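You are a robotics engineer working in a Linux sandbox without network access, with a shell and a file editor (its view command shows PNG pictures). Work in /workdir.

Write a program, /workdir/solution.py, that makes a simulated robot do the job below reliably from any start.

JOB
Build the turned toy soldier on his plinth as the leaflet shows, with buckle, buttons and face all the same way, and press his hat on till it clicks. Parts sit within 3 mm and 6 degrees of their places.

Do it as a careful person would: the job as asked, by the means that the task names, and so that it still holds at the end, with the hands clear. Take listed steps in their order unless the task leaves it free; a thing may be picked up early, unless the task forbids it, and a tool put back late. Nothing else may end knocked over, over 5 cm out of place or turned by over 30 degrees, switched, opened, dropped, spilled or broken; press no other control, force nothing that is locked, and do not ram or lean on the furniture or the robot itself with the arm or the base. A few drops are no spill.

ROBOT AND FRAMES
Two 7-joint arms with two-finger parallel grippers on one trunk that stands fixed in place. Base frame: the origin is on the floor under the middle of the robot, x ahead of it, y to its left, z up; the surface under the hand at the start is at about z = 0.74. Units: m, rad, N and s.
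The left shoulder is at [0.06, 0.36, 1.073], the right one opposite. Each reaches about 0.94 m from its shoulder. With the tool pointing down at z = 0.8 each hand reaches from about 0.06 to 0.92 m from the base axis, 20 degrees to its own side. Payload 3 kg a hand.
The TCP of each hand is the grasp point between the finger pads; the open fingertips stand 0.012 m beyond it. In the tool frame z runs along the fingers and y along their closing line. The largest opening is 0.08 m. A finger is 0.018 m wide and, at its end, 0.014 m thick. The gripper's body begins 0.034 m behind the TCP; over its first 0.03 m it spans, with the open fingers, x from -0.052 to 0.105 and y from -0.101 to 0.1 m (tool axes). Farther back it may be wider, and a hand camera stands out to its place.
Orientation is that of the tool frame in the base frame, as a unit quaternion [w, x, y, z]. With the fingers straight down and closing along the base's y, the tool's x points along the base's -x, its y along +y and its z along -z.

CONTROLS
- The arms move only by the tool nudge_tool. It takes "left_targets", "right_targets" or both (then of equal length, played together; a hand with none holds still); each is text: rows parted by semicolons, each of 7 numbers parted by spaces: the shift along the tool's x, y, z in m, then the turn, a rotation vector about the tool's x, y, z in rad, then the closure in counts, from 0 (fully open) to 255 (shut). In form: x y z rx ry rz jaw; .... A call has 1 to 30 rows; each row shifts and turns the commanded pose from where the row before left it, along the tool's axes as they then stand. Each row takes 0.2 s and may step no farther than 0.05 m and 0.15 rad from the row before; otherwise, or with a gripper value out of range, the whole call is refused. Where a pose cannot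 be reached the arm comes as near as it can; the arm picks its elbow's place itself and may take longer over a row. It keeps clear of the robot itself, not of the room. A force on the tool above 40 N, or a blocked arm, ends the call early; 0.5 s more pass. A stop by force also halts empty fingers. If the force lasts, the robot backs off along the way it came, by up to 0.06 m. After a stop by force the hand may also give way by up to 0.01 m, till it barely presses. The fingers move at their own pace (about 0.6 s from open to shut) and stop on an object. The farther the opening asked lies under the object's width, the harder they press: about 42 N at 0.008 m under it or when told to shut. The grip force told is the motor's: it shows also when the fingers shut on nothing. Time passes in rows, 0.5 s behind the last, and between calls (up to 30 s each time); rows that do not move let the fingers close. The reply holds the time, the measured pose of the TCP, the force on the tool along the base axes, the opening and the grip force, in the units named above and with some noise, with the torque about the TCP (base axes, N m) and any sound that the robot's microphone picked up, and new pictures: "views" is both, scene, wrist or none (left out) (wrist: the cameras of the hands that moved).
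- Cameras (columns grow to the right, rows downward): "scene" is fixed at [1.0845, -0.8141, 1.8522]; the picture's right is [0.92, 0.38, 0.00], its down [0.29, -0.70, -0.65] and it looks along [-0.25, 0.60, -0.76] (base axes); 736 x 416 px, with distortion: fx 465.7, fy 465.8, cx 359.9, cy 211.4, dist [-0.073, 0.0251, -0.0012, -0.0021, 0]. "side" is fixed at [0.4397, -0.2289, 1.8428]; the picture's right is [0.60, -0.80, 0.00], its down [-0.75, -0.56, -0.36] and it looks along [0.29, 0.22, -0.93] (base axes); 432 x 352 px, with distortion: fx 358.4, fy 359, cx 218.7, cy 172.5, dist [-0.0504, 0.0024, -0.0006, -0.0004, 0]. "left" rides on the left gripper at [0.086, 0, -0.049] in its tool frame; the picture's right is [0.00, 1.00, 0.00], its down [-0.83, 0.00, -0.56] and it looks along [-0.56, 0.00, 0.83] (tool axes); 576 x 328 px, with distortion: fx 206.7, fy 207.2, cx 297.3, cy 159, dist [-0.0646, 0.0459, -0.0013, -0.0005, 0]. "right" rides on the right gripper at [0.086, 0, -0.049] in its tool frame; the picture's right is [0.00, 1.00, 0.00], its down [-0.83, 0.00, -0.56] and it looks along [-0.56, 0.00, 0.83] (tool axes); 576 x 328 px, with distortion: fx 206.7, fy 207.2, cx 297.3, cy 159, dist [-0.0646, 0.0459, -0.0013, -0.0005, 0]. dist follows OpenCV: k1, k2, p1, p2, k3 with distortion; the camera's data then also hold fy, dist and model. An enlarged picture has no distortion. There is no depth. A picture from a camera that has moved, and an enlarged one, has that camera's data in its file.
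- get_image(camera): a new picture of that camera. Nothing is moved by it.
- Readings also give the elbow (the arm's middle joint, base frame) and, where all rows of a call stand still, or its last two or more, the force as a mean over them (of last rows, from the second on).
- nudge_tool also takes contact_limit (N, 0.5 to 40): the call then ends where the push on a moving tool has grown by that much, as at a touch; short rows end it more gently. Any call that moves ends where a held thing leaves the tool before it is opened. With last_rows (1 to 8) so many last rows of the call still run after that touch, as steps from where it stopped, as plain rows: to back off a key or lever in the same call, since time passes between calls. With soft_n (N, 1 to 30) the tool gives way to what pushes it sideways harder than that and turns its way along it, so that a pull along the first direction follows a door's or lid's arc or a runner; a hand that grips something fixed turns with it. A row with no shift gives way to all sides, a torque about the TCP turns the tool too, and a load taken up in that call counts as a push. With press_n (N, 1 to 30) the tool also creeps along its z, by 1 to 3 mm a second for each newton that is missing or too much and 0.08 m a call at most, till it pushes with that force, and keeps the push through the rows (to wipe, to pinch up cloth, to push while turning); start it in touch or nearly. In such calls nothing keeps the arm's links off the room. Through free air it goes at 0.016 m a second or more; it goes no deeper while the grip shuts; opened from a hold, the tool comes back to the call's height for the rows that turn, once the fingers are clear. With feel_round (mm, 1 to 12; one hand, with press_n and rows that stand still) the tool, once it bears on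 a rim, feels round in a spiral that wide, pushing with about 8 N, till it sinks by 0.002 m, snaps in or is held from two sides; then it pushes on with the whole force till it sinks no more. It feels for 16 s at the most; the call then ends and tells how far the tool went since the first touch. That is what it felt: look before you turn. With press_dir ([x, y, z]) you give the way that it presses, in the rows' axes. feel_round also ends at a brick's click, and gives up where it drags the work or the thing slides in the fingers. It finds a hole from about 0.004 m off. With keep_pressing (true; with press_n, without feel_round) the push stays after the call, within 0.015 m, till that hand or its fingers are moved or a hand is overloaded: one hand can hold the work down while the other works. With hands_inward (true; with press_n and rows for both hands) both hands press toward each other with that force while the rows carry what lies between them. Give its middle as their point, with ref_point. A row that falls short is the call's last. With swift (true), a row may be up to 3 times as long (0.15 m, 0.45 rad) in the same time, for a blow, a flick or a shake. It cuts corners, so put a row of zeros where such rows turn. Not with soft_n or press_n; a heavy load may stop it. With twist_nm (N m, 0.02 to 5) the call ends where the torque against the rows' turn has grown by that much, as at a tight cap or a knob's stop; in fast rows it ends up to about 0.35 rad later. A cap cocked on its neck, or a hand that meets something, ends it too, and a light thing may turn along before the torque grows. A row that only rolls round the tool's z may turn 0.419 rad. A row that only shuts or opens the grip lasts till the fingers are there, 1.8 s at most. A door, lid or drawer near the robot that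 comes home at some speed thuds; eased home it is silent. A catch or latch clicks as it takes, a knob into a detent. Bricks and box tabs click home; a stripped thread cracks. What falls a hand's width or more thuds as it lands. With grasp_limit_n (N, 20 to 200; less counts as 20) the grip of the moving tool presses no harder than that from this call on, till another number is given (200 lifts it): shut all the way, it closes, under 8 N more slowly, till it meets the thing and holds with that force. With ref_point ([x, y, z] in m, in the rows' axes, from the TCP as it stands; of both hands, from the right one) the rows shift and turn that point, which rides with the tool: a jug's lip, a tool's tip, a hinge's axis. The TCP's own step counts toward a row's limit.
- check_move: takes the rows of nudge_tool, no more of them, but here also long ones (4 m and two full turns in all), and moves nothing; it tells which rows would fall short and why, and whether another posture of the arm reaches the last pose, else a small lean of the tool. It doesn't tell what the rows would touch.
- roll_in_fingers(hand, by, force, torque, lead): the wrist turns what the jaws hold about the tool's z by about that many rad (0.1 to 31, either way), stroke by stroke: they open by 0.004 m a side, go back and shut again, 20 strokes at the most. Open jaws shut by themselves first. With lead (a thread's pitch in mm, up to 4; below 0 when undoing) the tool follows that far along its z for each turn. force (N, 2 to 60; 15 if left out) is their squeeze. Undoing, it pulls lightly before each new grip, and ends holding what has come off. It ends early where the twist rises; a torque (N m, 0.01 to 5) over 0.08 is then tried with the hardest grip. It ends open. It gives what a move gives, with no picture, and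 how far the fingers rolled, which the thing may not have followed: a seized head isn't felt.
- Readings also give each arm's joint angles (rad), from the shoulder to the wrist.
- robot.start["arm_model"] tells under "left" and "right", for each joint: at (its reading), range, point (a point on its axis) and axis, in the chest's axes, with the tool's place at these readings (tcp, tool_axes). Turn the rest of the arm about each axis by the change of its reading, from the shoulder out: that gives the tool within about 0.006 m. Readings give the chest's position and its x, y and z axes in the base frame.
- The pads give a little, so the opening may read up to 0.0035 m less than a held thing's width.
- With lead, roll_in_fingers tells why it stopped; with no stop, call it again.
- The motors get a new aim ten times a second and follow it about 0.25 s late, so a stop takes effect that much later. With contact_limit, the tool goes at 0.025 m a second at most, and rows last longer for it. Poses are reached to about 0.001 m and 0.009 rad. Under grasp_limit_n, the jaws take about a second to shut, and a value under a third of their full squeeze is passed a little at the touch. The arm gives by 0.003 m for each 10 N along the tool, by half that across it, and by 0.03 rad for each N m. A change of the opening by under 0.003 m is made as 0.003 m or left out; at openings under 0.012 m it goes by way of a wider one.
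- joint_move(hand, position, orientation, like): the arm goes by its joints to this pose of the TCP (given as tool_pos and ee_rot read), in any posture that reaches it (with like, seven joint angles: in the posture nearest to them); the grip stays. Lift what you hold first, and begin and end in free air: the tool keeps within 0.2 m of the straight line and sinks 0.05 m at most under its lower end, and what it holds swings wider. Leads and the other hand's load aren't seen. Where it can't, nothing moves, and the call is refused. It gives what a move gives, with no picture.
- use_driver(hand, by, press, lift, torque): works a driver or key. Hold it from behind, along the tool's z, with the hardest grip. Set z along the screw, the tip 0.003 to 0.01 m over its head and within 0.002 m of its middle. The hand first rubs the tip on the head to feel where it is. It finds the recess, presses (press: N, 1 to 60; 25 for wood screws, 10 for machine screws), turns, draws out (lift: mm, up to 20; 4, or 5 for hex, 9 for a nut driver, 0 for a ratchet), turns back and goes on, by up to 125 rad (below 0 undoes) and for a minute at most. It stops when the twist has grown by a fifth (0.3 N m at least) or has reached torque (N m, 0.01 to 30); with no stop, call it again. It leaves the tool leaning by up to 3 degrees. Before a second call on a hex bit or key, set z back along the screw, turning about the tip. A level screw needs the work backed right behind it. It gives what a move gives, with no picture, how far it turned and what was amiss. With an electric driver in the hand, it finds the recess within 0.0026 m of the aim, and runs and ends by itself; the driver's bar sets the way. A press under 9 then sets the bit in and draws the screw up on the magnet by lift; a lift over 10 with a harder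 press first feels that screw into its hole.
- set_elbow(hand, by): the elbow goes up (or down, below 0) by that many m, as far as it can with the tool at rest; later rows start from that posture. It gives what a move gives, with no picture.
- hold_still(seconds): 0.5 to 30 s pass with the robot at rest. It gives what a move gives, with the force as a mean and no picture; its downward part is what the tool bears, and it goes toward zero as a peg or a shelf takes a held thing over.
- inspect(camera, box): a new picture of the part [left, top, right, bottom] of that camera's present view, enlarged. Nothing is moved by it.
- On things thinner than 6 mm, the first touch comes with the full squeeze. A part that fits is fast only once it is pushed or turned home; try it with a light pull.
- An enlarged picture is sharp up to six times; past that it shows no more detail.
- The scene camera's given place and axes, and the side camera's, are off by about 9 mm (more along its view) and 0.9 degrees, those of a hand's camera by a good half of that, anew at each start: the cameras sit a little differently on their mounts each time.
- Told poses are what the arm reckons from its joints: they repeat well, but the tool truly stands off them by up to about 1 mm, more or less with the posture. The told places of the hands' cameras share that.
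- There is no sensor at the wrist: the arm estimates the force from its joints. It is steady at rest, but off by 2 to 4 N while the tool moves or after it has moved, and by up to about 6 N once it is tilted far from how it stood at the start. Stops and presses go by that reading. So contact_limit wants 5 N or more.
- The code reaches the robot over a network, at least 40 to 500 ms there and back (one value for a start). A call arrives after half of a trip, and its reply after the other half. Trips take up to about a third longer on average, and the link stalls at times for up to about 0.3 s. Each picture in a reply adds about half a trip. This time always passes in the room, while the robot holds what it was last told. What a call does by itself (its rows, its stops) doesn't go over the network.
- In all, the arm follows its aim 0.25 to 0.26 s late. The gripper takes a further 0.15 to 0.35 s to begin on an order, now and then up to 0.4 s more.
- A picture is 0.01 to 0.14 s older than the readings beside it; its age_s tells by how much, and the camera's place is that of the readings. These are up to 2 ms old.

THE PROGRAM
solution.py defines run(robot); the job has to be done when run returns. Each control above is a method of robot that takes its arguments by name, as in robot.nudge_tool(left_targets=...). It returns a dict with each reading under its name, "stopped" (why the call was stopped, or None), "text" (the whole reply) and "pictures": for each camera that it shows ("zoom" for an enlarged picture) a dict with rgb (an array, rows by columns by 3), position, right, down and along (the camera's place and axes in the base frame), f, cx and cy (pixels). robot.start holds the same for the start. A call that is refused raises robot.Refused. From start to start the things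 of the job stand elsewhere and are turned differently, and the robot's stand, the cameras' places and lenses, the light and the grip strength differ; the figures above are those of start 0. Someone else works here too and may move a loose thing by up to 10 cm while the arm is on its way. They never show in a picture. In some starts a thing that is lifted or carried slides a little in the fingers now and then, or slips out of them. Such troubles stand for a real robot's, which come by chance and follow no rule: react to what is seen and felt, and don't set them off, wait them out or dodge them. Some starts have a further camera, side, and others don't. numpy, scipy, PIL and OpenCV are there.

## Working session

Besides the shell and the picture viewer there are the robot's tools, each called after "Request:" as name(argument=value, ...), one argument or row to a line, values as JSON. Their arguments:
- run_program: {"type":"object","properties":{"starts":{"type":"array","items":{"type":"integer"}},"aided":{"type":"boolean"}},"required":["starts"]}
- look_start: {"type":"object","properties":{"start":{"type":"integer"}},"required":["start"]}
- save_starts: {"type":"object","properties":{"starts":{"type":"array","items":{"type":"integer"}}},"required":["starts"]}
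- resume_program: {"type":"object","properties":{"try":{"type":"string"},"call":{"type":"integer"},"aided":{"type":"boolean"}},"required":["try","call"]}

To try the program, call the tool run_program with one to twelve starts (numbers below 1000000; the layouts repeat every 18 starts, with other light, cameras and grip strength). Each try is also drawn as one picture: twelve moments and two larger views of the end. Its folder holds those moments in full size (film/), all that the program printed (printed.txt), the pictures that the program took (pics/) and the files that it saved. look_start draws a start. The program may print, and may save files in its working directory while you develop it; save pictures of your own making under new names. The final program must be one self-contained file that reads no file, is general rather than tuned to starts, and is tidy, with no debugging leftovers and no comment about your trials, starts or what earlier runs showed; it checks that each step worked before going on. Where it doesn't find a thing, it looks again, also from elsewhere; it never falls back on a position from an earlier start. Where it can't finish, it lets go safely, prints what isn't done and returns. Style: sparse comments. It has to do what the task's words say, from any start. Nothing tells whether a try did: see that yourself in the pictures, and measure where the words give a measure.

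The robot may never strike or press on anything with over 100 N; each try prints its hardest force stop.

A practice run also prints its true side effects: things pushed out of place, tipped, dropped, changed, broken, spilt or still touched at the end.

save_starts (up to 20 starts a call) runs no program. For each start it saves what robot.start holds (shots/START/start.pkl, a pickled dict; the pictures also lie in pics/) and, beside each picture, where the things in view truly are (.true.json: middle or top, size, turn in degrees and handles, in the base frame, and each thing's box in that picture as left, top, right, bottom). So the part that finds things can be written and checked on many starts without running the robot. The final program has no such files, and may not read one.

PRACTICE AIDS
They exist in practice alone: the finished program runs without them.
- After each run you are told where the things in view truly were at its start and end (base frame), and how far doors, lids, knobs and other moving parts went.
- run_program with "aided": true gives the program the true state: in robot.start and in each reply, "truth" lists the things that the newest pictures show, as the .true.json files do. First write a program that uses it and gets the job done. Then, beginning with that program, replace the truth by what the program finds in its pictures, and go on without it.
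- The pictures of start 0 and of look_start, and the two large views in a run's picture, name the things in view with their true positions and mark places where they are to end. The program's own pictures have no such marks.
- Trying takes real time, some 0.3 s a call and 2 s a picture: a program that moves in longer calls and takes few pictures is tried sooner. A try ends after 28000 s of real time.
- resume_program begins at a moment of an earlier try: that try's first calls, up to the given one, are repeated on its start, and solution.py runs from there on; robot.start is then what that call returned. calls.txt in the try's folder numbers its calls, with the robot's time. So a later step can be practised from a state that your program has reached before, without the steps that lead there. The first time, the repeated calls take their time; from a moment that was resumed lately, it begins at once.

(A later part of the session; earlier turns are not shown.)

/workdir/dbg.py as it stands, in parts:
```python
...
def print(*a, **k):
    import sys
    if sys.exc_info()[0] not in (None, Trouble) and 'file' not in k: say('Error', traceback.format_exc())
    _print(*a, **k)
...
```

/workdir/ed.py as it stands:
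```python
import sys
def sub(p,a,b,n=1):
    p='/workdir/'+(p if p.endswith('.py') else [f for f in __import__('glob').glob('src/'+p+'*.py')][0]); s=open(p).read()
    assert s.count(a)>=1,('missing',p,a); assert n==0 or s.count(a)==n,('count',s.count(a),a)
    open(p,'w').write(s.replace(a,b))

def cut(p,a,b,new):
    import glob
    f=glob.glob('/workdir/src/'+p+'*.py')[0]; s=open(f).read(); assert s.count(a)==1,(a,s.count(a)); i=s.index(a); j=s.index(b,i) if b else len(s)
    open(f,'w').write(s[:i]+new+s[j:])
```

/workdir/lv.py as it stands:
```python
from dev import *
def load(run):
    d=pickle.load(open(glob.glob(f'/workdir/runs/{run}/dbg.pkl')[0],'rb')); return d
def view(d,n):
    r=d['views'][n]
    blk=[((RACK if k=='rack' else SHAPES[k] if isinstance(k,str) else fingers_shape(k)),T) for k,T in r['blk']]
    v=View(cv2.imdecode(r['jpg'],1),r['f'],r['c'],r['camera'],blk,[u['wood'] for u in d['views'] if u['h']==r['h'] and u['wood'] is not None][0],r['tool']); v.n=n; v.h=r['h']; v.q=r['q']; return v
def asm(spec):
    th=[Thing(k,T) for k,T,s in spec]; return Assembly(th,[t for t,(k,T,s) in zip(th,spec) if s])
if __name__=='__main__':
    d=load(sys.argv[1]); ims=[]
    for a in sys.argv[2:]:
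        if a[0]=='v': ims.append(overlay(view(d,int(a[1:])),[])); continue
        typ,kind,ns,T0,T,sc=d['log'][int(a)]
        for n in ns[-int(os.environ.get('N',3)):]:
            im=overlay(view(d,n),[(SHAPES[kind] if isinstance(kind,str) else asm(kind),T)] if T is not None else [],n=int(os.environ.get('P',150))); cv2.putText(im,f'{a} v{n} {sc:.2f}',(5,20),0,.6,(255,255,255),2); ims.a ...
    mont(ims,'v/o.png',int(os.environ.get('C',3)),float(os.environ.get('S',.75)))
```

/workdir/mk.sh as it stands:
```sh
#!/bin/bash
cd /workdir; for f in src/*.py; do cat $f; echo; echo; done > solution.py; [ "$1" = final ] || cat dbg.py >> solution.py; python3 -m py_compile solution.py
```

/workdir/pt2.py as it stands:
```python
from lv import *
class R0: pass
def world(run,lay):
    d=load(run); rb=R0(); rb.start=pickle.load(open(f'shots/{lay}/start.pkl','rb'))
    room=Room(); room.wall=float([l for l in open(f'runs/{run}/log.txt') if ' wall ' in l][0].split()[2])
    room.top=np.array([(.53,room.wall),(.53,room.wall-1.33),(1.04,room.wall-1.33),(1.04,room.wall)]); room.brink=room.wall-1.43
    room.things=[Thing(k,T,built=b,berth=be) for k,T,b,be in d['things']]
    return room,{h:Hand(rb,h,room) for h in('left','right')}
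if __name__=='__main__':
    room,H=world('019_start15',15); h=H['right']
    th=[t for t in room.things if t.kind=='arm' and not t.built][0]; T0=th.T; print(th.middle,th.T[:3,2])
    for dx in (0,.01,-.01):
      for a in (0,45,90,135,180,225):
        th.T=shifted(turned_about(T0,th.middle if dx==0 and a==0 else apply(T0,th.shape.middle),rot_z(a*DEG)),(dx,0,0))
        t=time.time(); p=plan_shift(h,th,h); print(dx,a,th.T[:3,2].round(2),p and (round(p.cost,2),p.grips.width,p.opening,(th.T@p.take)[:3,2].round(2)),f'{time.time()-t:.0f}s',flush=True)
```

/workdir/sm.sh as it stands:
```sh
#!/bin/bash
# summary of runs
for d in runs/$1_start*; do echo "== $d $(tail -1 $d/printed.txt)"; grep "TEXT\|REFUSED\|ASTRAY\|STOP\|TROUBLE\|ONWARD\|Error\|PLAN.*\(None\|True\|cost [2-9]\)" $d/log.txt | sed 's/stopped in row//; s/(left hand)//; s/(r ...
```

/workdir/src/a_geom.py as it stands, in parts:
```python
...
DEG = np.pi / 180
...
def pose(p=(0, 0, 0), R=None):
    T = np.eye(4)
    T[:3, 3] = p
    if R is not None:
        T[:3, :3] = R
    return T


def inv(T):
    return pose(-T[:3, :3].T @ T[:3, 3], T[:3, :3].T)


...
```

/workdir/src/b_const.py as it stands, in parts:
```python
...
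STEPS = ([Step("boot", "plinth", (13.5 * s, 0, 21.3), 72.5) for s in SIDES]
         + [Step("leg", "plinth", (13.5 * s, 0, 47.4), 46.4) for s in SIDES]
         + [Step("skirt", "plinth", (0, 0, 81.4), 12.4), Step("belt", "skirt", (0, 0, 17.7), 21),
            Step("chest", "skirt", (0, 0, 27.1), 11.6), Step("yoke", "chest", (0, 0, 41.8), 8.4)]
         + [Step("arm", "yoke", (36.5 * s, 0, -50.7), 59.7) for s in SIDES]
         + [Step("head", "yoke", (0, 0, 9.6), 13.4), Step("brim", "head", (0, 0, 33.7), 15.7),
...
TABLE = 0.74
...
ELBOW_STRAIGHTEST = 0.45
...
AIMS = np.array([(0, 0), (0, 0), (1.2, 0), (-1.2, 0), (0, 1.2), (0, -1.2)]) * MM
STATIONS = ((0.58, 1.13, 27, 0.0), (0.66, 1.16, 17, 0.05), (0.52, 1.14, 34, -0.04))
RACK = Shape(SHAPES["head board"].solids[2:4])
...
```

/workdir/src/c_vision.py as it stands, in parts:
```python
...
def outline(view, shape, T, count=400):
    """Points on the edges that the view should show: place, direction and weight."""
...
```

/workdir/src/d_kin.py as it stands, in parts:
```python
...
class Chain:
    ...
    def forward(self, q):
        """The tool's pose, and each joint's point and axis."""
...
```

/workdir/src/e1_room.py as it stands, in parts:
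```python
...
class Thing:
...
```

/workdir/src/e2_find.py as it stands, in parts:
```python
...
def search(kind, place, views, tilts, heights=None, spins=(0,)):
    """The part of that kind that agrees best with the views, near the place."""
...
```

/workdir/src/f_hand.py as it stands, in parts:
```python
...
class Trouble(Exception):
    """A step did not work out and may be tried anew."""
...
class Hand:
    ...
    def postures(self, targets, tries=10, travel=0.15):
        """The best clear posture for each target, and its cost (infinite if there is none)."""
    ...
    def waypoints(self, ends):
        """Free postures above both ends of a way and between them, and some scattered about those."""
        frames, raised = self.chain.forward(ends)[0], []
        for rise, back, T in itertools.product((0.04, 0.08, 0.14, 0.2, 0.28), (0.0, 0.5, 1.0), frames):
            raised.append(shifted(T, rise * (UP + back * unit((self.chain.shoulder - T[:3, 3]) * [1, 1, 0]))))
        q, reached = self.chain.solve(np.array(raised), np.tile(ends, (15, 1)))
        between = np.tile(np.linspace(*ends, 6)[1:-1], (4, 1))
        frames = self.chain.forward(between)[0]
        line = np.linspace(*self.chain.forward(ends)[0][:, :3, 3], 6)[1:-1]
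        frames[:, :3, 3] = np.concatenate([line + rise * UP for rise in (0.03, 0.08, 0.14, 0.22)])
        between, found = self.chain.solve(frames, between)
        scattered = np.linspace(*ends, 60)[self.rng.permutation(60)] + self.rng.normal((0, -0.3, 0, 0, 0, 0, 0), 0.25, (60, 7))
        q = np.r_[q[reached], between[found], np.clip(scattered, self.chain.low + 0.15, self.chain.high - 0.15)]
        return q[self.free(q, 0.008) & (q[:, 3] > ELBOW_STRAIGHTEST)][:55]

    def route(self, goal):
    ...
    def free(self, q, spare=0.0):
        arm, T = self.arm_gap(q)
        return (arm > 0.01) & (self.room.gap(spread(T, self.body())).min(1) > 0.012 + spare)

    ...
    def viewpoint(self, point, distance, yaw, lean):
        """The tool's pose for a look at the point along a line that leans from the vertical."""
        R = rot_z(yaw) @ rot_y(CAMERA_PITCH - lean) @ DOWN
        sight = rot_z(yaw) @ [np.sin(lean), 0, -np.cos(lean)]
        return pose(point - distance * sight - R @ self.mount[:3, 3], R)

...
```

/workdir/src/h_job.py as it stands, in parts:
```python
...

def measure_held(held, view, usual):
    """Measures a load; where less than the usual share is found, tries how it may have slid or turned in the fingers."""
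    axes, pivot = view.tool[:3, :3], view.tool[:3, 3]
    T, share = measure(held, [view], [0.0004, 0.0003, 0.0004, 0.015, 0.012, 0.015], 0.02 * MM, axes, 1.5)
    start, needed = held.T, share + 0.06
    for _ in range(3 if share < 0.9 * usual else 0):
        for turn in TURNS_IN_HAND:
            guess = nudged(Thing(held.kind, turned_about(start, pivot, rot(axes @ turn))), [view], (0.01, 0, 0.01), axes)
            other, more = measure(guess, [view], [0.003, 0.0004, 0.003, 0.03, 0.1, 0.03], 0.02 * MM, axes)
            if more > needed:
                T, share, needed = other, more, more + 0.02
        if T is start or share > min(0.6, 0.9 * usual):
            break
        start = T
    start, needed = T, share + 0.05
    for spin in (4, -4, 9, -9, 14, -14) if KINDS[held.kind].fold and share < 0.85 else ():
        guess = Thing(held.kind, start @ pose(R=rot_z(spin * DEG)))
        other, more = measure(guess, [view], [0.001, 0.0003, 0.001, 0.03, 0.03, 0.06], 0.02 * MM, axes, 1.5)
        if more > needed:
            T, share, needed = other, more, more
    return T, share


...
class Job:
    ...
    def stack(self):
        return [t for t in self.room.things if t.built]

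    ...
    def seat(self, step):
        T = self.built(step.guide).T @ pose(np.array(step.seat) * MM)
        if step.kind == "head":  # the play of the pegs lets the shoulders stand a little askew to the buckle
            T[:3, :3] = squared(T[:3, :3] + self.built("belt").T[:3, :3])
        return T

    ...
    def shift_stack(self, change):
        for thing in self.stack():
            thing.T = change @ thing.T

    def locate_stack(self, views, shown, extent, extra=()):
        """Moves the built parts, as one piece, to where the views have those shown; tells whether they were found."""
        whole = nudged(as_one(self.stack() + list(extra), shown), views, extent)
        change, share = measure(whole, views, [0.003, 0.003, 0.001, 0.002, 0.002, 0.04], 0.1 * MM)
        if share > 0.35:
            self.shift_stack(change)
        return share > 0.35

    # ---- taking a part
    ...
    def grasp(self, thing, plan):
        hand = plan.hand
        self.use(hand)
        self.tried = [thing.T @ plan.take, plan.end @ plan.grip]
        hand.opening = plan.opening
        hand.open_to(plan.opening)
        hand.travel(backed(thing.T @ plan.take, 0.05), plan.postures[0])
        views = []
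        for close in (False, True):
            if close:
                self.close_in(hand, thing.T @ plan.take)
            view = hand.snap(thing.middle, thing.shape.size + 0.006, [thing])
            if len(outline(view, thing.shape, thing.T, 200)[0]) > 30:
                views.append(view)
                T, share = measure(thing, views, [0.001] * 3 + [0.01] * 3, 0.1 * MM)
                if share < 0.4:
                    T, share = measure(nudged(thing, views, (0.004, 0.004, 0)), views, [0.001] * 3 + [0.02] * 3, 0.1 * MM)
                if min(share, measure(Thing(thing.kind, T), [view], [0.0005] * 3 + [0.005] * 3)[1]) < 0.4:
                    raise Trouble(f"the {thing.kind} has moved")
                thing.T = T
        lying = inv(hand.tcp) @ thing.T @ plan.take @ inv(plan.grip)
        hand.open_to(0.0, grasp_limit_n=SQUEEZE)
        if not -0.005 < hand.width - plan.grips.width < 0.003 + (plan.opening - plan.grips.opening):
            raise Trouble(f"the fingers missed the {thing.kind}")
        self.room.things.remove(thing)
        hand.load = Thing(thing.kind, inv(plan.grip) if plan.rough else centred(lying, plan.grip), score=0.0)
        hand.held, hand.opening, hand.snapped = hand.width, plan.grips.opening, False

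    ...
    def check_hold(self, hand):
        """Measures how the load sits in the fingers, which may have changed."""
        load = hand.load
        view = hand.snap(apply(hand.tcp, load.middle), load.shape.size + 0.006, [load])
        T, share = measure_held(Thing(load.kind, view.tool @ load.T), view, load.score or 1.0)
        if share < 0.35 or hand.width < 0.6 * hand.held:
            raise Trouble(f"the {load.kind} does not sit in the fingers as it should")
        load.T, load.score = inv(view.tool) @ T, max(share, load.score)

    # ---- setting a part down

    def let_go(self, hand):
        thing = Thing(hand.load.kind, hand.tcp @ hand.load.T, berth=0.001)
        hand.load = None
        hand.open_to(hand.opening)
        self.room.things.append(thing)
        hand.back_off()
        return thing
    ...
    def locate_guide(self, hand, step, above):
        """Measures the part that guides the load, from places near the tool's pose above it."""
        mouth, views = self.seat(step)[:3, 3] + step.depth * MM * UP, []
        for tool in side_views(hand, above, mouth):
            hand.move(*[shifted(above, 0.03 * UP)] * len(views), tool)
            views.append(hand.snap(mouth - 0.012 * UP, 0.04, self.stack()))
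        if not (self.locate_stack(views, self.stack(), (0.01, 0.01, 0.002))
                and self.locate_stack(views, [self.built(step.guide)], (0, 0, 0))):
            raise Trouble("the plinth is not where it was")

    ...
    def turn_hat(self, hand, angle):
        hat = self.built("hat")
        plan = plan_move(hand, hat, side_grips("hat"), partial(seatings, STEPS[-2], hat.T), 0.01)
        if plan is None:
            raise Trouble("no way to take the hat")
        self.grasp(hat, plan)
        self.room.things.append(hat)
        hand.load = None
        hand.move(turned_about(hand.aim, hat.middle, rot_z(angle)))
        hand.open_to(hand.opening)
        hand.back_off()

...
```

View /workdir/v/o.png

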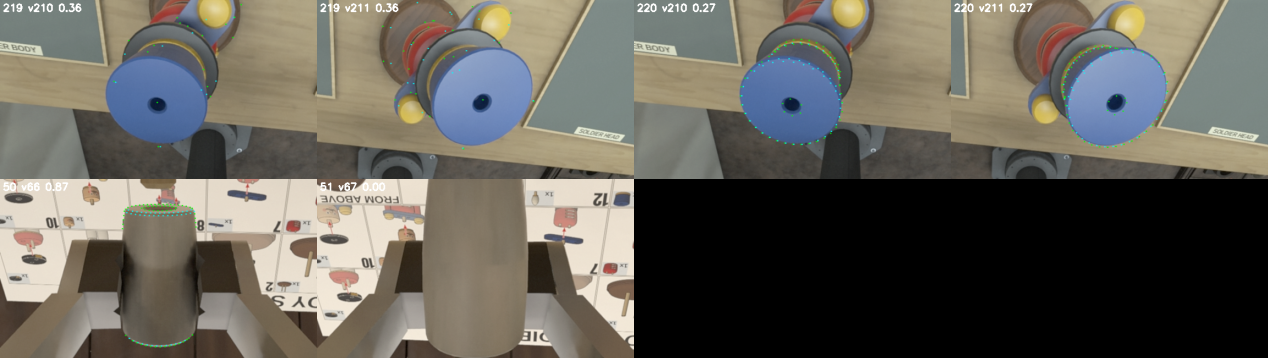

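```bash
cd /workdir; cat > /tmp/e.py <<'EOF'
from ed import *
sub('h', '''def measure_held(held, view, usual):''', '''def in_sight(thing, view):
    return len(outline(view, thing.shape, thing.T, 200)[0]) > 30


def measure_held(held, view, usual):''')
sub('h', "            if len(outline(view, thing.shape, thing.T, 200)[0]) > 30:\n", "            if in_sight(thing, view):\n")
cut('h', '        T, share = measure_held(Thing(load.kind, view.tool @ load.T), view, load.score or 1.0)\n', '    # ---- setting a part down', '''        held = Thing(load.kind, view.tool @ load.T)
        if hand.width < 0.6 * hand.held:
            raise Trouble(f"the {load.kind} is no longer between the fingers")
        if in_sight(held, view):
            T, share = measure_held(held, view, load.score or 1.0)
            if share < 0.35:
                raise Trouble(f"the {load.kind} does not sit in the fingers as it should")
            load.T, load.score = inv(view.tool) @ T, max(share, load.score)

''')
sub('h', '''        self.grasp(hat, plan)
        self.room.things.append(hat)
        hand.load = None
''', '''        self.grasp(hat, plan)
        self.shift_stack(pose(hat.T[:3, 3] - self.seat(STEPS[-2])[:3, 3]))
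        hat.T, hand.load = self.seat(STEPS[-2]), None
        self.room.things.append(hat)
''')
sub('f', '''        return q[self.free(q, 0.008) & (q[:, 3] > ELBOW_STRAIGHTEST)][:55]
''', '''        x, _, z = self.chain.forward(q)[0][:, :3, 3].T
        return q[self.free(q, 0.008) & (q[:, 3] > ELBOW_STRAIGHTEST) & (x > 0.25) & (z > TABLE)][:55]
''')
EOF
python3 - < /tmp/e.py; ./mk.sh; python3 - <<'EOF'
import glob,re,numpy as np
rows=[]
for f in sorted(glob.glob('runs/03[12]_start*/log.txt')+glob.glob('runs/026_start*/log.txt')):
    cur=None; k=0
    for l in open(f):
        w=l.split()
        if len(w)>2 and w[1] in('locate_guide','check_seat'): cur=(w[1],w[2]); k=0
        if len(w)>1 and w[1]=='face_error': cur=('face',''); k=0
        m=re.search(r'measure (\d+) soldier \[.*?\] ([\d.]+) d \[(.*?)\]',l)
        if m: rows.append((float(m[2]),cur,k,f.split('/')[1],m[1],np.linalg.norm([float(x) for x in m[3].split()]))); k+=1
rows.sort(key=lambda r:r[0])
for r in rows[:16]: print(r)
print(len(rows)); rows.sort(key=lambda r:-r[5])
for r in rows[:12]: print(r)
EOF
cat > t20.py <<'EOF'
from pt2 import *
for run,lay in (('032_start107',17),('032_start106',16),('032_start100',10)):
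    room,H=world(run,lay); print(room.wall)
    for x,z,lean,aside in STATIONS:
        out=[]
        for h in H.values():
            for y in (0.11+aside,.33):
                T=h.viewpoint(np.array([x,y*h.side,z]),0,0,lean*DEG); out.append(np.round([h.postures(T[None],24)[1][0] for _ in range(2)],1))
        print(x,out)
EOF
python3 t20.py
```

```text
(0.27, ('locate_guide', 'plume'), 1, '032_start108', '220', np.float64(1.61245154965971))
(0.36, ('locate_guide', 'plume'), 0, '032_start108', '219', np.float64(5.21632054229799))
(0.36, ('locate_guide', 'plume'), 0, '032_start108', '229', np.float64(2.2045407685048604))
(0.39, ('locate_guide', 'arm'), 0, '031_start95', '139', np.float64(2.611512971440119))
(0.43, ('locate_guide', 'plume'), 0, '032_start102', '210', np.float64(1.319090595827292))
(0.44, ('check_seat', 'plume'), 0, '032_start108', '233', np.float64(0.37416573867739417))
(0.45, ('locate_guide', 'hat'), 0, '026_start79', '190', np.float64(1.0099504938362076))
(0.45, ('locate_guide', 'hat'), 0, '031_start95', '179', np.float64(0.31622776601683794))
(0.46, ('locate_guide', 'plume'), 0, '032_start103', '217', np.float64(2.2561028345356955))
(0.46, ('check_seat', 'plume'), 1, '032_start103', '223', np.float64(0.9486832980505139))
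(0.46, ('locate_guide', 'brim'), 0, '032_start107', '160', np.float64(1.5297058540778354))
(0.47, ('locate_guide', 'yoke'), 0, '031_start97', '108', np.float64(0.7681145747868608))
(0.48, ('locate_guide', 'plume'), 0, '031_start91', '215', np.float64(0.7810249675906654))
(0.48, ('locate_guide', 'head'), 0, '031_start94', '154', np.float64(0.7810249675906654))
(0.49, ('locate_guide', 'brim'), 0, '026_start79', '177', np.float64(0.7483314773547883))
(0.49, ('locate_guide', 'hat'), 0, '031_start90', '189', np.float64(0.4242640687119285))
1213
(0.54, ('face', ''), 0, '032_start108', '200', np.float64(6.297618597533515))
(0.36, ('locate_guide', 'plume'), 0, '032_start108', '219', np.float64(5.21632054229799))
(0.67, ('locate_guide', 'arm'), 0, '032_start108', '133', np.float64(5.000999900019995))
(0.56, ('locate_guide', 'leg'), 0, '032_start108', '62', np.float64(3.9370039370059056))
(0.68, ('locate_guide', 'boot'), 0, '032_start108', '7', np.float64(3.9064049969249224))
(0.67, ('locate_guide', 'boot'), 0, '031_start95', '12', np.float64(3.7536648758246915))
(0.74, ('check_seat', 'boot'), 0, '032_start108', '27', np.float64(3.7027017163147233))
(0.69, ('check_seat', 'arm'), 0, '031_start98', '212', np.float64(3.637306695894642))
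(0.65, ('check_seat', 'arm'), 0, '032_start102', '149', np.float64(3.5972211497209896))
(0.56, ('locate_guide', 'boot'), 0, '032_start108', '23', np.float64(3.559494346111537))
(0.63, ('locate_guide', 'head'), 0, '031_start97', '154', np.float64(3.120897306865447))
(0.59, ('locate_guide', 'head'), 0, '032_start102', '159', np.float64(3.10322412983658))
0.7280000000000014
0.58 [array([0.2, 0.2]), array([0.2, 0.2]), array([0.1, 0.1]), array([0.1, 0.1])]
0.66 [array([0.4, 0.4]), array([0.2, 0.2]), array([0.3, 0.3]), array([0.2, 0.2])]
0.52 [array([0.2, 0.2]), array([0.1, 0.1]), array([0.1, 0.1]), array([0.1, 0.1])]
0.6280000000000013
0.58 [array([0.1, 0.1]), array([0.1, 0.1]), array([0.1, 0.1]), array([0.1, 0.1])]
0.66 [array([0.3, 0.3]), array([0.2, 0.2]), array([0.4, 0.4]), array([0.2, 0.2])]
0.52 [array([0.1, 0.1]), array([0., 0.]), array([0.1, 0.1]), array([0.1, 0.1])]
0.5320000000000012
0.58 [array([0.1, 0.1]), array([0.1, 0.1]), array([0.1, 0.1]), array([0.1, 0.1])]
0.66 [array([0.3, 0.3]), array([0.2, 0.2]), array([0.3, 0.3]), array([0.2, 0.2])]
0.52 [array([0.1, 0.1]), array([0., 0.]), array([0.1, 0.1]), array([0., 0.])]
```

```bash
cd /workdir; grep -n -B16 -A10 "out of the left" runs/032_start107/log.txt | cut -c1-170; grep -n " 9[789]\.\| 10[0-3]\." runs/032_start107/calls.txt | cut -c1-200 | head
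```

```text
31-  47.2 do_step boot
32-  47.2 study boot
33-  80.7   pin 0 boot [22] 0.50 [580.3 307.6 752.6] tilt 0.3 yaw -8.1
34-  87.6   pin 1 boot [22, 23] 0.52 [579.7 307.6 753.1] tilt 0.3 yaw -12.5
35-  87.6 PLAN left boot cost 0.33 rough False w 24 open 31 toolz [-0.48, 0.43, -0.76] -> [0.21, 0.61, -0.77] end [719.3  -4.3 762.3]
36-  87.6 grasp boot
37-  91.1   open 31 -> 31.4
38-  91.1   route 2 0.2s False [[576.0, 303.0, 838.0], [599.0, 288.0, 840.0], [605.0, 285.0, 803.0]]
39-  97.5   measure 2 boot [24] 0.01 d [ 0.4 -0.   0.1] r [ 0.  0. -0.]
40-  97.5   measure 3 boot [24] 0.01 d [ 0.3 -0.   0.1] r [ 0.   0.1 -0. ]
41-  97.5   measure 4 boot [24] 0.01 d [ 0. -0.  0.] r [ 0.  0. -0.]
42-  97.5 TROUBLE the boot has moved
43-  97.5 regain
44-  97.5 free_hands
45-  98.9 survey
46-  98.9 scan
47: 100.5 TROUBLE out of the left arm's reach
48- 100.5 regain
49- 100.5 free_hands
50- 101.6 survey
51- 101.6 scan
52- 104.6   ASTRAY left [0.46, 0.21, 0.03, 1.72, -0.01, 1.22, 0.48] [0.08, -0.0, -0.03, 2.0, 0.0, 1.15, 0.05] [0.2, -0.0, -0.15, 2.0, 0.0, 1.15, 0.05] [0.611, 0.3314, 1.0
53- 113.3   ASTRAY right [0.49, 0.2, -0.0, 1.75, 0.0, 1.2, 0.49] [0.09, -0.02, -0.03, 2.03, -0.0, 1.14, 0.06] [0.24, -0.02, -0.18, 2.03, 0.0, 1.14, 0.05] [0.6052, -0.3297
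54- 116.0 find_plinth
55- 116.0 take_stock
56- 116.0   wall 0.7280000000000014 
57-      leaflet 0.80 [1019.4  113.5  863.9] tilt 1 
61:61 97.5 s hold_still
62:62 97.5 s inspect
63:63 98.9 s hold_still
64:64 100.5 s nudge_tool
65:65 101.6 s hold_still
66:66 103.5 s joint_move
```

```bash
cd /workdir; cat > /tmp/e.py <<'EOF'
from ed import *
sub('b', "(0.66, 1.16, 17, 0.05)", "(0.65, 1.14, 19, 0.05)")
sub('h', "def locate_stack(self, views, shown, extent, extra=()):", "def locate_stack(self, views, shown, extent, extra=(), least=0.35):")
sub('h', '''        if share > 0.35:
            self.shift_stack(change)
        return share > 0.35
''', '''        if share > least:
            self.shift_stack(change)
        return share > least
''')
sub('h', "self.locate_stack(views, self.stack(), (0.01, 0.01, 0.002))", "self.locate_stack(views, self.stack(), (0.01, 0.01, 0.002), least=0.27)")
EOF
python3 - < /tmp/e.py; ./mk.sh; python3 t20.py | grep 0.65; cat rs.py; ./sm.sh 032 | sed 's/ASTRAY[^|]*|/A|/g; s/[0-9.]* PLAN [a-z]* arm None|//g' | cut -c1-520 | grep -v "^=="; grep FACE runs/032*/log.txt | tr -s ' ' | cut -c15- | sed 's/.log.txt//' | tr '\n' ';'
```

```text
0.65 [array([0.3, 0.3]), array([0.2, 0.2]), array([0.2, 0.2]), array([0.1, 0.1])]
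0.65 [array([0.2, 0.2]), array([0.1, 0.1]), array([0.2, 0.2]), array([0.2, 0.2])]
0.65 [array([0.2, 0.2]), array([0.1, 0.1]), array([0.2, 0.2]), array([0.1, 0.1])]
# development: appends a harness that resumes from a stored state
import sys
run, body = sys.argv[1], sys.argv[2]
open('/workdir/solution.py','a').write(f'''
def _run(robot):
    import types
    d = pickle.load(open('/workdir/runs/{run}/dbg.pkl', 'rb')); s = pickle.load(open('/workdir/shots/{run.split("start")[1]}/start.pkl', 'rb'))
    now = robot.hold_still(seconds=0.5)
    robot.start = {{**s, **{{k: v for k, v in now.items() if k != 'pictures'}}}}
    job = Job(robot); room = job.room
    room.wall = float([l for l in open('/workdir/runs/{run}/log.txt') if ' wall ' in l][0].split()[2])
    room.top = np.array([(.53, room.wall), (.53, room.wall - 1.33), (1.04, room.wall - 1.33), (1.04, room.wall)]); room.brink = room.wall - 1.43
    room.things = [Thing(k, T, built=b, berth=be) for k, T, b, be in d['things']]
    for h, m in zip(job.hands, d['mounts']):
        h.mount = m; h.wood = [u['wood'] for u in d['views'] if u['h'] == h.name and u['wood'] is not None][0]
    for h, o in zip(job.hands, job.hands[::-1]):
        q = h.chain.solve(pose((0.37, 0.34 * h.side, 1.07), DOWN)[None], np.array([[0.3,0.3,0,2,0,0.8,0.3]]))[0]
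        o.partner = arm_balls(h.chain, q)[0][0]
        h.parked = np.linalg.norm(h.tcp[:3, 3] - (0.37, 0.34 * h.side, 1.07)) < .01
''' + ''.join('    ' + l + '\n' for l in body.split(';;')))
 101.9 PLAN left boot cost 2.88 rough False w 24 open 31 |  986.0 PLAN right arm cost 4.42 rough True w 72 open 80 |1005.1 TROUBLE the arm has moved|1066.0 PLAN right arm cost 4.55 rough True w 72 open 80 |1464.1 STOP right 14 touch|1464.1 TEXT heard: snap|
 820.2 A|1098.8 STOP right 15 touch|1098.8 TEXT heard: snap|
 499.8 STOP left 9 touch| 501.6 STOP left 5 touch|  819.4 PLAN right arm cost 3.46 rough True w 13 open 20 |  882.6 PLAN right arm cost 4.73 rough True w 72 open 80 | 942.7 A| 963.3 ONWARD (np.float64(0.6656123658324662), array([676.7, 48.5, 852. ]))|1086.8 REFUSED it found no way there; nothing moved right [0.71, 0.79, 0.36, 1.93, -2.05, 1.81, -0.5|1089.1 REFUSED it found no way there; nothing moved right [0.74, 0.76, 0.5, 2.17, -1.51, 1.31, -0.03|1089.1 REFUSED it found no way there; nothing moved right [0.74, 0.
 370.3 TROUBLE the leg does not sit in the fingers as it should| 379.6 ONWARD (np.float64(1.0423157533192113), array([680.3, 287.9, 751.7]))|  831.9 PLAN right arm cost 3.20 rough True w 21 open 28 |  884.6 PLAN right arm cost 4.74 rough True w 21 open 28 |1201.0 ONWARD (np.float64(0.06452067093012245), array([746.3, -15.3, 933.6]))|1293.9 TEXT heard: snap|
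 346.6 STOP left 9 touch| 348.3 STOP left 4 touch|  722.4 PLAN right arm cost 3.57 rough True w 13 open 20 |  795.1 PLAN right arm cost 6.33 rough True w 21 open 28 |1222.7 TEXT heard: snap|
 142.0 STOP left 8 touch| 155.8 TEXT left hand out of reach, approached as far as the arm can: row 4 (row 4: the arm is str| 176.4 TROUBLE the boot is not where it was| 352.8 STOP left 9 touch|1170.4 A|1173.8 STOP right stopped : the held thing left the tool; the commanded pose is now the measured|1173.8 TEXT heard: thud|1173.8 TROUBLE the part has slipped out of the fingers|1193.1 A|1269.8 STOP right 14 touch|1269.8 TEXT heard: snap|
 498.1 TEXT heard: thud| 498.9 STOP left 1 : the held thing left the tool; the commanded pose is now the | 498.9 TEXT heard: thud| 498.9 TROUBLE the part has slipped out of the fingers| 542.7 TROUBLE no belt is to be seen| 554.5 A| 589.9 TROUBLE no belt is to be seen| 634.5 TROUBLE no belt is to be seen| 685.8 TROUBLE no belt is to be seen| 696.8 A| 730.6 TROUBLE no belt is to be seen| 776.0 TROUBLE no belt is to be seen| 827.5 TROUBLE no belt is to be seen| 838.7 A| 873.2 TROUBLE no belt is to be seen| 919.5 TROUB
 97.5 TROUBLE the boot has moved| 100.5 TROUBLE out of the left arm's reach| 104.6 A| 113.3 A| 732.1 REFUSED it found no way there; nothing moved right [0.3, 1.16, 0.06, 0.91, -0.07, 1.14, 0.13]| 961.5 ONWARD (np.float64(0.05929132800269481), array([715.4, 8.4, 935.2]))|1052.9 STOP right 16 touch|1052.9 TEXT heard: snap|
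 146.8 ONWARD (np.float64(0.3042991588267798), array([708.3, 57.4, 764.5]))| 324.6 STOP left 8 touch| 326.2 STOP left 5 touch| 346.8 STOP left 8 touch| 348.5 STOP left 4 touch| 368.6 STOP left 8 touch| 370.4 STOP left 6 touch| 550.7 STOP left 8 touch| 552.7 STOP left 5 touch| 568.5 ONWARD (np.float64(0.04429447940403005), array([697.3, 68.5, 824.7]))|  939.0 PLAN right arm cost 3.55 rough True w 21 open 28 |1293.9 STOP right 15 touch|1293.9 TEXT heard: snap|1402.2 TROUBLE the plinth is not where it was|1405.3 ONWAR
 341.4 STOP left 8 touch| 442.8 PLAN left belt None| 442.8 PLAN right belt None| 442.8 PLAN left belt cost 1.94 rough True w 49 open 59 | 475.5 STOP left 8 touch|  744.9 PLAN right arm cost 3.10 rough True w 21 open 59 |  802.7 PLAN right arm cost 5.46 rough True w 72 open 80 | 878.3 A| 883.1 STOP right stopped : the held thing left the tool; the commanded pose is now the measured| 883.1 TROUBLE the part has slipped out of the fingers|1019.5 A|1190.9 A|1194.1 STOP right stopped : the held thing left the tool; the c
100:1485.6 FACE 1.4;101:1112.9 FACE 0.6;102:1414.3 FACE -6.4;102:1445.6 FACE -0.2;103:1313.4 FACE -3.7;103:1342.0 FACE 0.6;104:1244.3 FACE -1.8;105:1293.2 FACE 0.3;107:1070.0 FACE 0.4;108:1316.9 FACE -7.4;108:1347.8 FACE -1.4;109:1365.1 FACE 0.3;
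```

```bash
cd /workdir; awk '$1+0>=118 && $1+0<=200' runs/032_start105/log.txt | cut -c1-200 | tr -s ' '; echo; awk '$1+0>=305 && $1+0<=400' runs/032_start108/log.txt | grep -v "held\|STOP" | cut -c1-160 | tr -s ' '
```

```text
 119.8 build_in boot
 121.0 held 6 boot [26] 0.87 d [ 0.1 0.2 -0.3] r [-0.8 -0.1 -0.3]
 121.0 route 2 0.9s True [[710.0, 261.0, 809.0], [723.0, 115.0, 931.0], [731.0, 18.0, 880.0]]
 128.4 locate_guide boot
 135.0 measure 7 soldier [27, 28] 0.72 d [-2.5 -0.1 -0.7] r [-0.1 0. 0.4]
 135.0 measure 8 soldier [27, 28] 0.73 d [ 0. 0. -0.] r [-0.1 0. 0.1]
 138.4 held 9 boot [29] 0.83 d [-0. -0. 0.] r [-0. -0. 0.]
 138.4 start_on boot
 139.7 homed [ 0.3 -0.1 -0.5] F [1.7 0.4 0.3]
 142.0 STOP left stopped in row 8 (left hand): the force on the tool changed by as much as was asked; the c
 142.0 glide {'step': 0.001, 'contact_limit': 6} tcp [728.9 18.5 860.9] miss d [-0. 0.1 3.2] r [-0.1 -0.1 -0.2] F [0.8 0.8 2.4] w 23.5
 143.5 glide {'step': 0.001, 'contact_limit': 6} tcp [728.9 18.6 856.4] miss d [ 0. 0.1 -0.8] r [-0.1 -0.1 0.1] F [1.2 0. 1.8] w 23.5
 143.5 push_home boot
 149.6 glide {'step': 0.002, 'contact_limit': 8} tcp [728.2 17.6 804.6] miss d [-0.7 -0.9 0.3] r [-0.1 -0.1 0.1] F [-0.1 0.9 2.4] w 23.5
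 150.8 held 10 boot [30] 0.79 d [ 0.1 0. -0. ] r [-0.1 0. -0. ]
 150.8 seat error boot 1.2 14.1 0.3
 150.8 let_go
 152.7 open 31 -> 31.6
 155.8 TEXT left hand out of reach, approached as far as the arm can: row 4 (row 4: the arm is stretched; short by 0.007 m and 0.0 rad)
 155.8 check_seat boot boot
 157.3 route 2 0.4s False [[732.0, 4.0, 845.0], [696.0, 23.0, 885.0], [730.0, 40.0, 855.0]]
 162.6 measure 11 soldier [31, 32] 0.78 d [ 0.1 -0.9 0.7] r [-0. -0. -1.3]
 162.6 measure 12 boot [31] 0.88 d [0.6 0.8 0.8] r [-0.1 0. 0.8]
 162.6 seat error boot 0.4 -0.2 0.1
 162.6 do_step boot
 162.6 study boot
 168.0 pin 13 boot [33] 0.78 [644. 280.2 761.2] tilt 0.3 yaw -0.5
 176.4 pin 14 boot [33, 34] 0.22 [644. 279.8 760.9] tilt 0.3 yaw -0.9
 176.4 TROUBLE the boot is not where it was
 176.4 regain
 176.4 free_hands
 178.9 survey
 178.9 scan

 306.7 locate_guide leg
 313.5 measure 36 soldier [52, 53] 0.83 d [-0.3 -0.3 -1. ] r [-0.1 -0.1 -0.1]
 313.5 measure 37 soldier [52, 53] 0.75 d [ 0. -0.1 0.1] r [-0.1 -0.1 -0.6]
 318.2 start_on leg
 322.3 homed [-0.5 -0.4 -0.1] F [ 0.6 -1.2 2.1]
 324.6 glide {'step': 0.001, 'contact_limit': 6} tcp [709.1 57.9 854. ] miss d [-0. -0.1 4.5] r [ 0.1 0.1 -0.2] F [0.4 0. 2.6] w 20.9
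 326.2 glide {'step': 0.001, 'contact_limit': 6} tcp [709.1 58. 853.9] miss d [0. 0.1 4.3] r [0.2 0. 0. ] F [ 0.2 -0.1 2.5] w 20.9
 330.6 locate_guide leg
 337.3 measure 40 soldier [56, 57] 0.83 d [ 0.2 0.1 -0. ] r [-0. -0. 0.6]
 337.3 measure 41 soldier [56, 57] 0.74 d [-0. -0.1 0. ] r [ 0. -0. -0.3]
 342.0 start_on leg
 344.3 homed [-0.2 -0.2 -0.4] F [ 0. -0.8 1.6]
 346.8 glide {'step': 0.001, 'contact_limit': 6} tcp [709.4 58.1 853.5] miss d [ 0.3 -0.1 4. ] r [0.2 0.1 0.1] F [ 0.8 -1.4 1.9] w 20.9
 348.5 glide {'step': 0.001, 'contact_limit': 6} tcp [709.4 58.1 853.4] miss d [0. 0. 3.9] r [-0.2 -0. -0. ] F [ 0.8 -1.5 1.9] w 20.9
 352.8 locate_guide leg
 359.3 measure 44 soldier [60, 61] 0.82 d [-0.1 0. -0.1] r [-0. 0. 0.3]
 359.3 measure 45 soldier [60, 61] 0.75 d [ 0. -0.1 0. ] r [ 0. -0. -0.4]
 364.0 start_on leg
 366.3 homed [-0.1 -0.2 0.5] F [ 0.3 -1.4 0.1]
 368.6 glide {'step': 0.001, 'contact_limit': 6} tcp [709.9 56.8 855.1] miss d [ 0. -0.5 6.7] r [0. 0.1 0.2] F [-1.1 -0.5 0.2] w 20.9
 370.4 glide {'step': 0.001, 'contact_limit': 6} tcp [709.9 57. 854.9] miss d [0. 0.2 5.4] r [0.2 0. 0. ] F [-1. -0.2 0. ] w 20.9
 374.7 locate_guide leg
 381.6 measure 48 soldier [64, 65] 0.82 d [ 0.3 -0. -0.1] r [-0. -0. 0.4]
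 381.6 measure 49 soldier [64, 65] 0.74 d [ 0. -0.1 0. ] r [ 0. 0. -0.5]
 386.2 start_on leg
 387.5 homed [0.2 0.1 0.4] F [-1.7 -3. 1.7]
 390.0 glide {'step': 0.001, 'contact_limit': 6} tcp [708.9 59.1 848.9] miss d [-0.2 0. -0.1] r [ 0.1 -0.1 -0.1] F [0.3 0.1 2.6] w 20.9
 390.0 push_home leg
 394.6 glide {'step': 0.002, 'contact_limit': 8} tcp [709.5 59. 810.8] miss d [ 0.4 -0.1 -0.3] r [ 0.1 -0.1 -0.1] F [-0.3 -0.2 0.3] w 20.9
 395.8 seat error leg 0.7 2.0 0.1
 395.8 let_go
 397.9 open 30 -> 29.6
```

```bash
cd /workdir; S=.6 python3 lv.py 032_start105 13 14; awk '$1+0>=200 && $1+0<=260' runs/032_start105/log.txt | grep "pin\|boot 0" | cut -c1-120;  grep "^ *boot" runs/032_start105/log.txt | head -4
```

```text
 220.8   pin 15 boot [47] 0.73 [694.7 216.5 761.1] tilt 0.3 yaw 8.1
 228.5   pin 16 boot [47, 49] 0.81 [694.5 216.6 761.3] tilt 0.2 yaw -0.6
 228.5   pin 17 skirt [48, 50] 0.87 [752.1 182.5 767.8] tilt 0.1 yaw 73.6
      boot 0.66 [712.7 260.9 760.4] tilt 0 
      boot 0.53 [645.4 279.7 759.9] tilt 1 
      boot 0.49 [696.2 216.5 764.8] tilt 173
```

View /workdir/v/o.png

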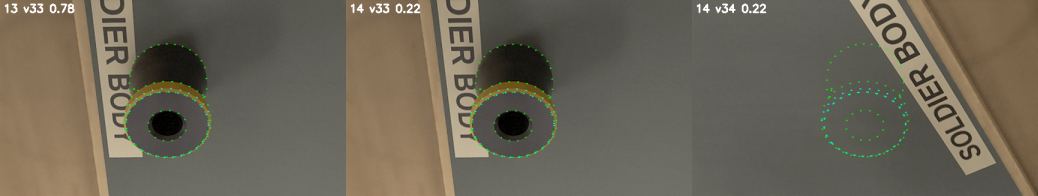

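```bash
cd /workdir; ./mk.sh; python3 -c "import solution"; rm -rf bak/src033; cp -r src bak/src033; df -h /workdir | tail -1
```

```text
/dev/vda        252G  8.0G   74G  10% /
```

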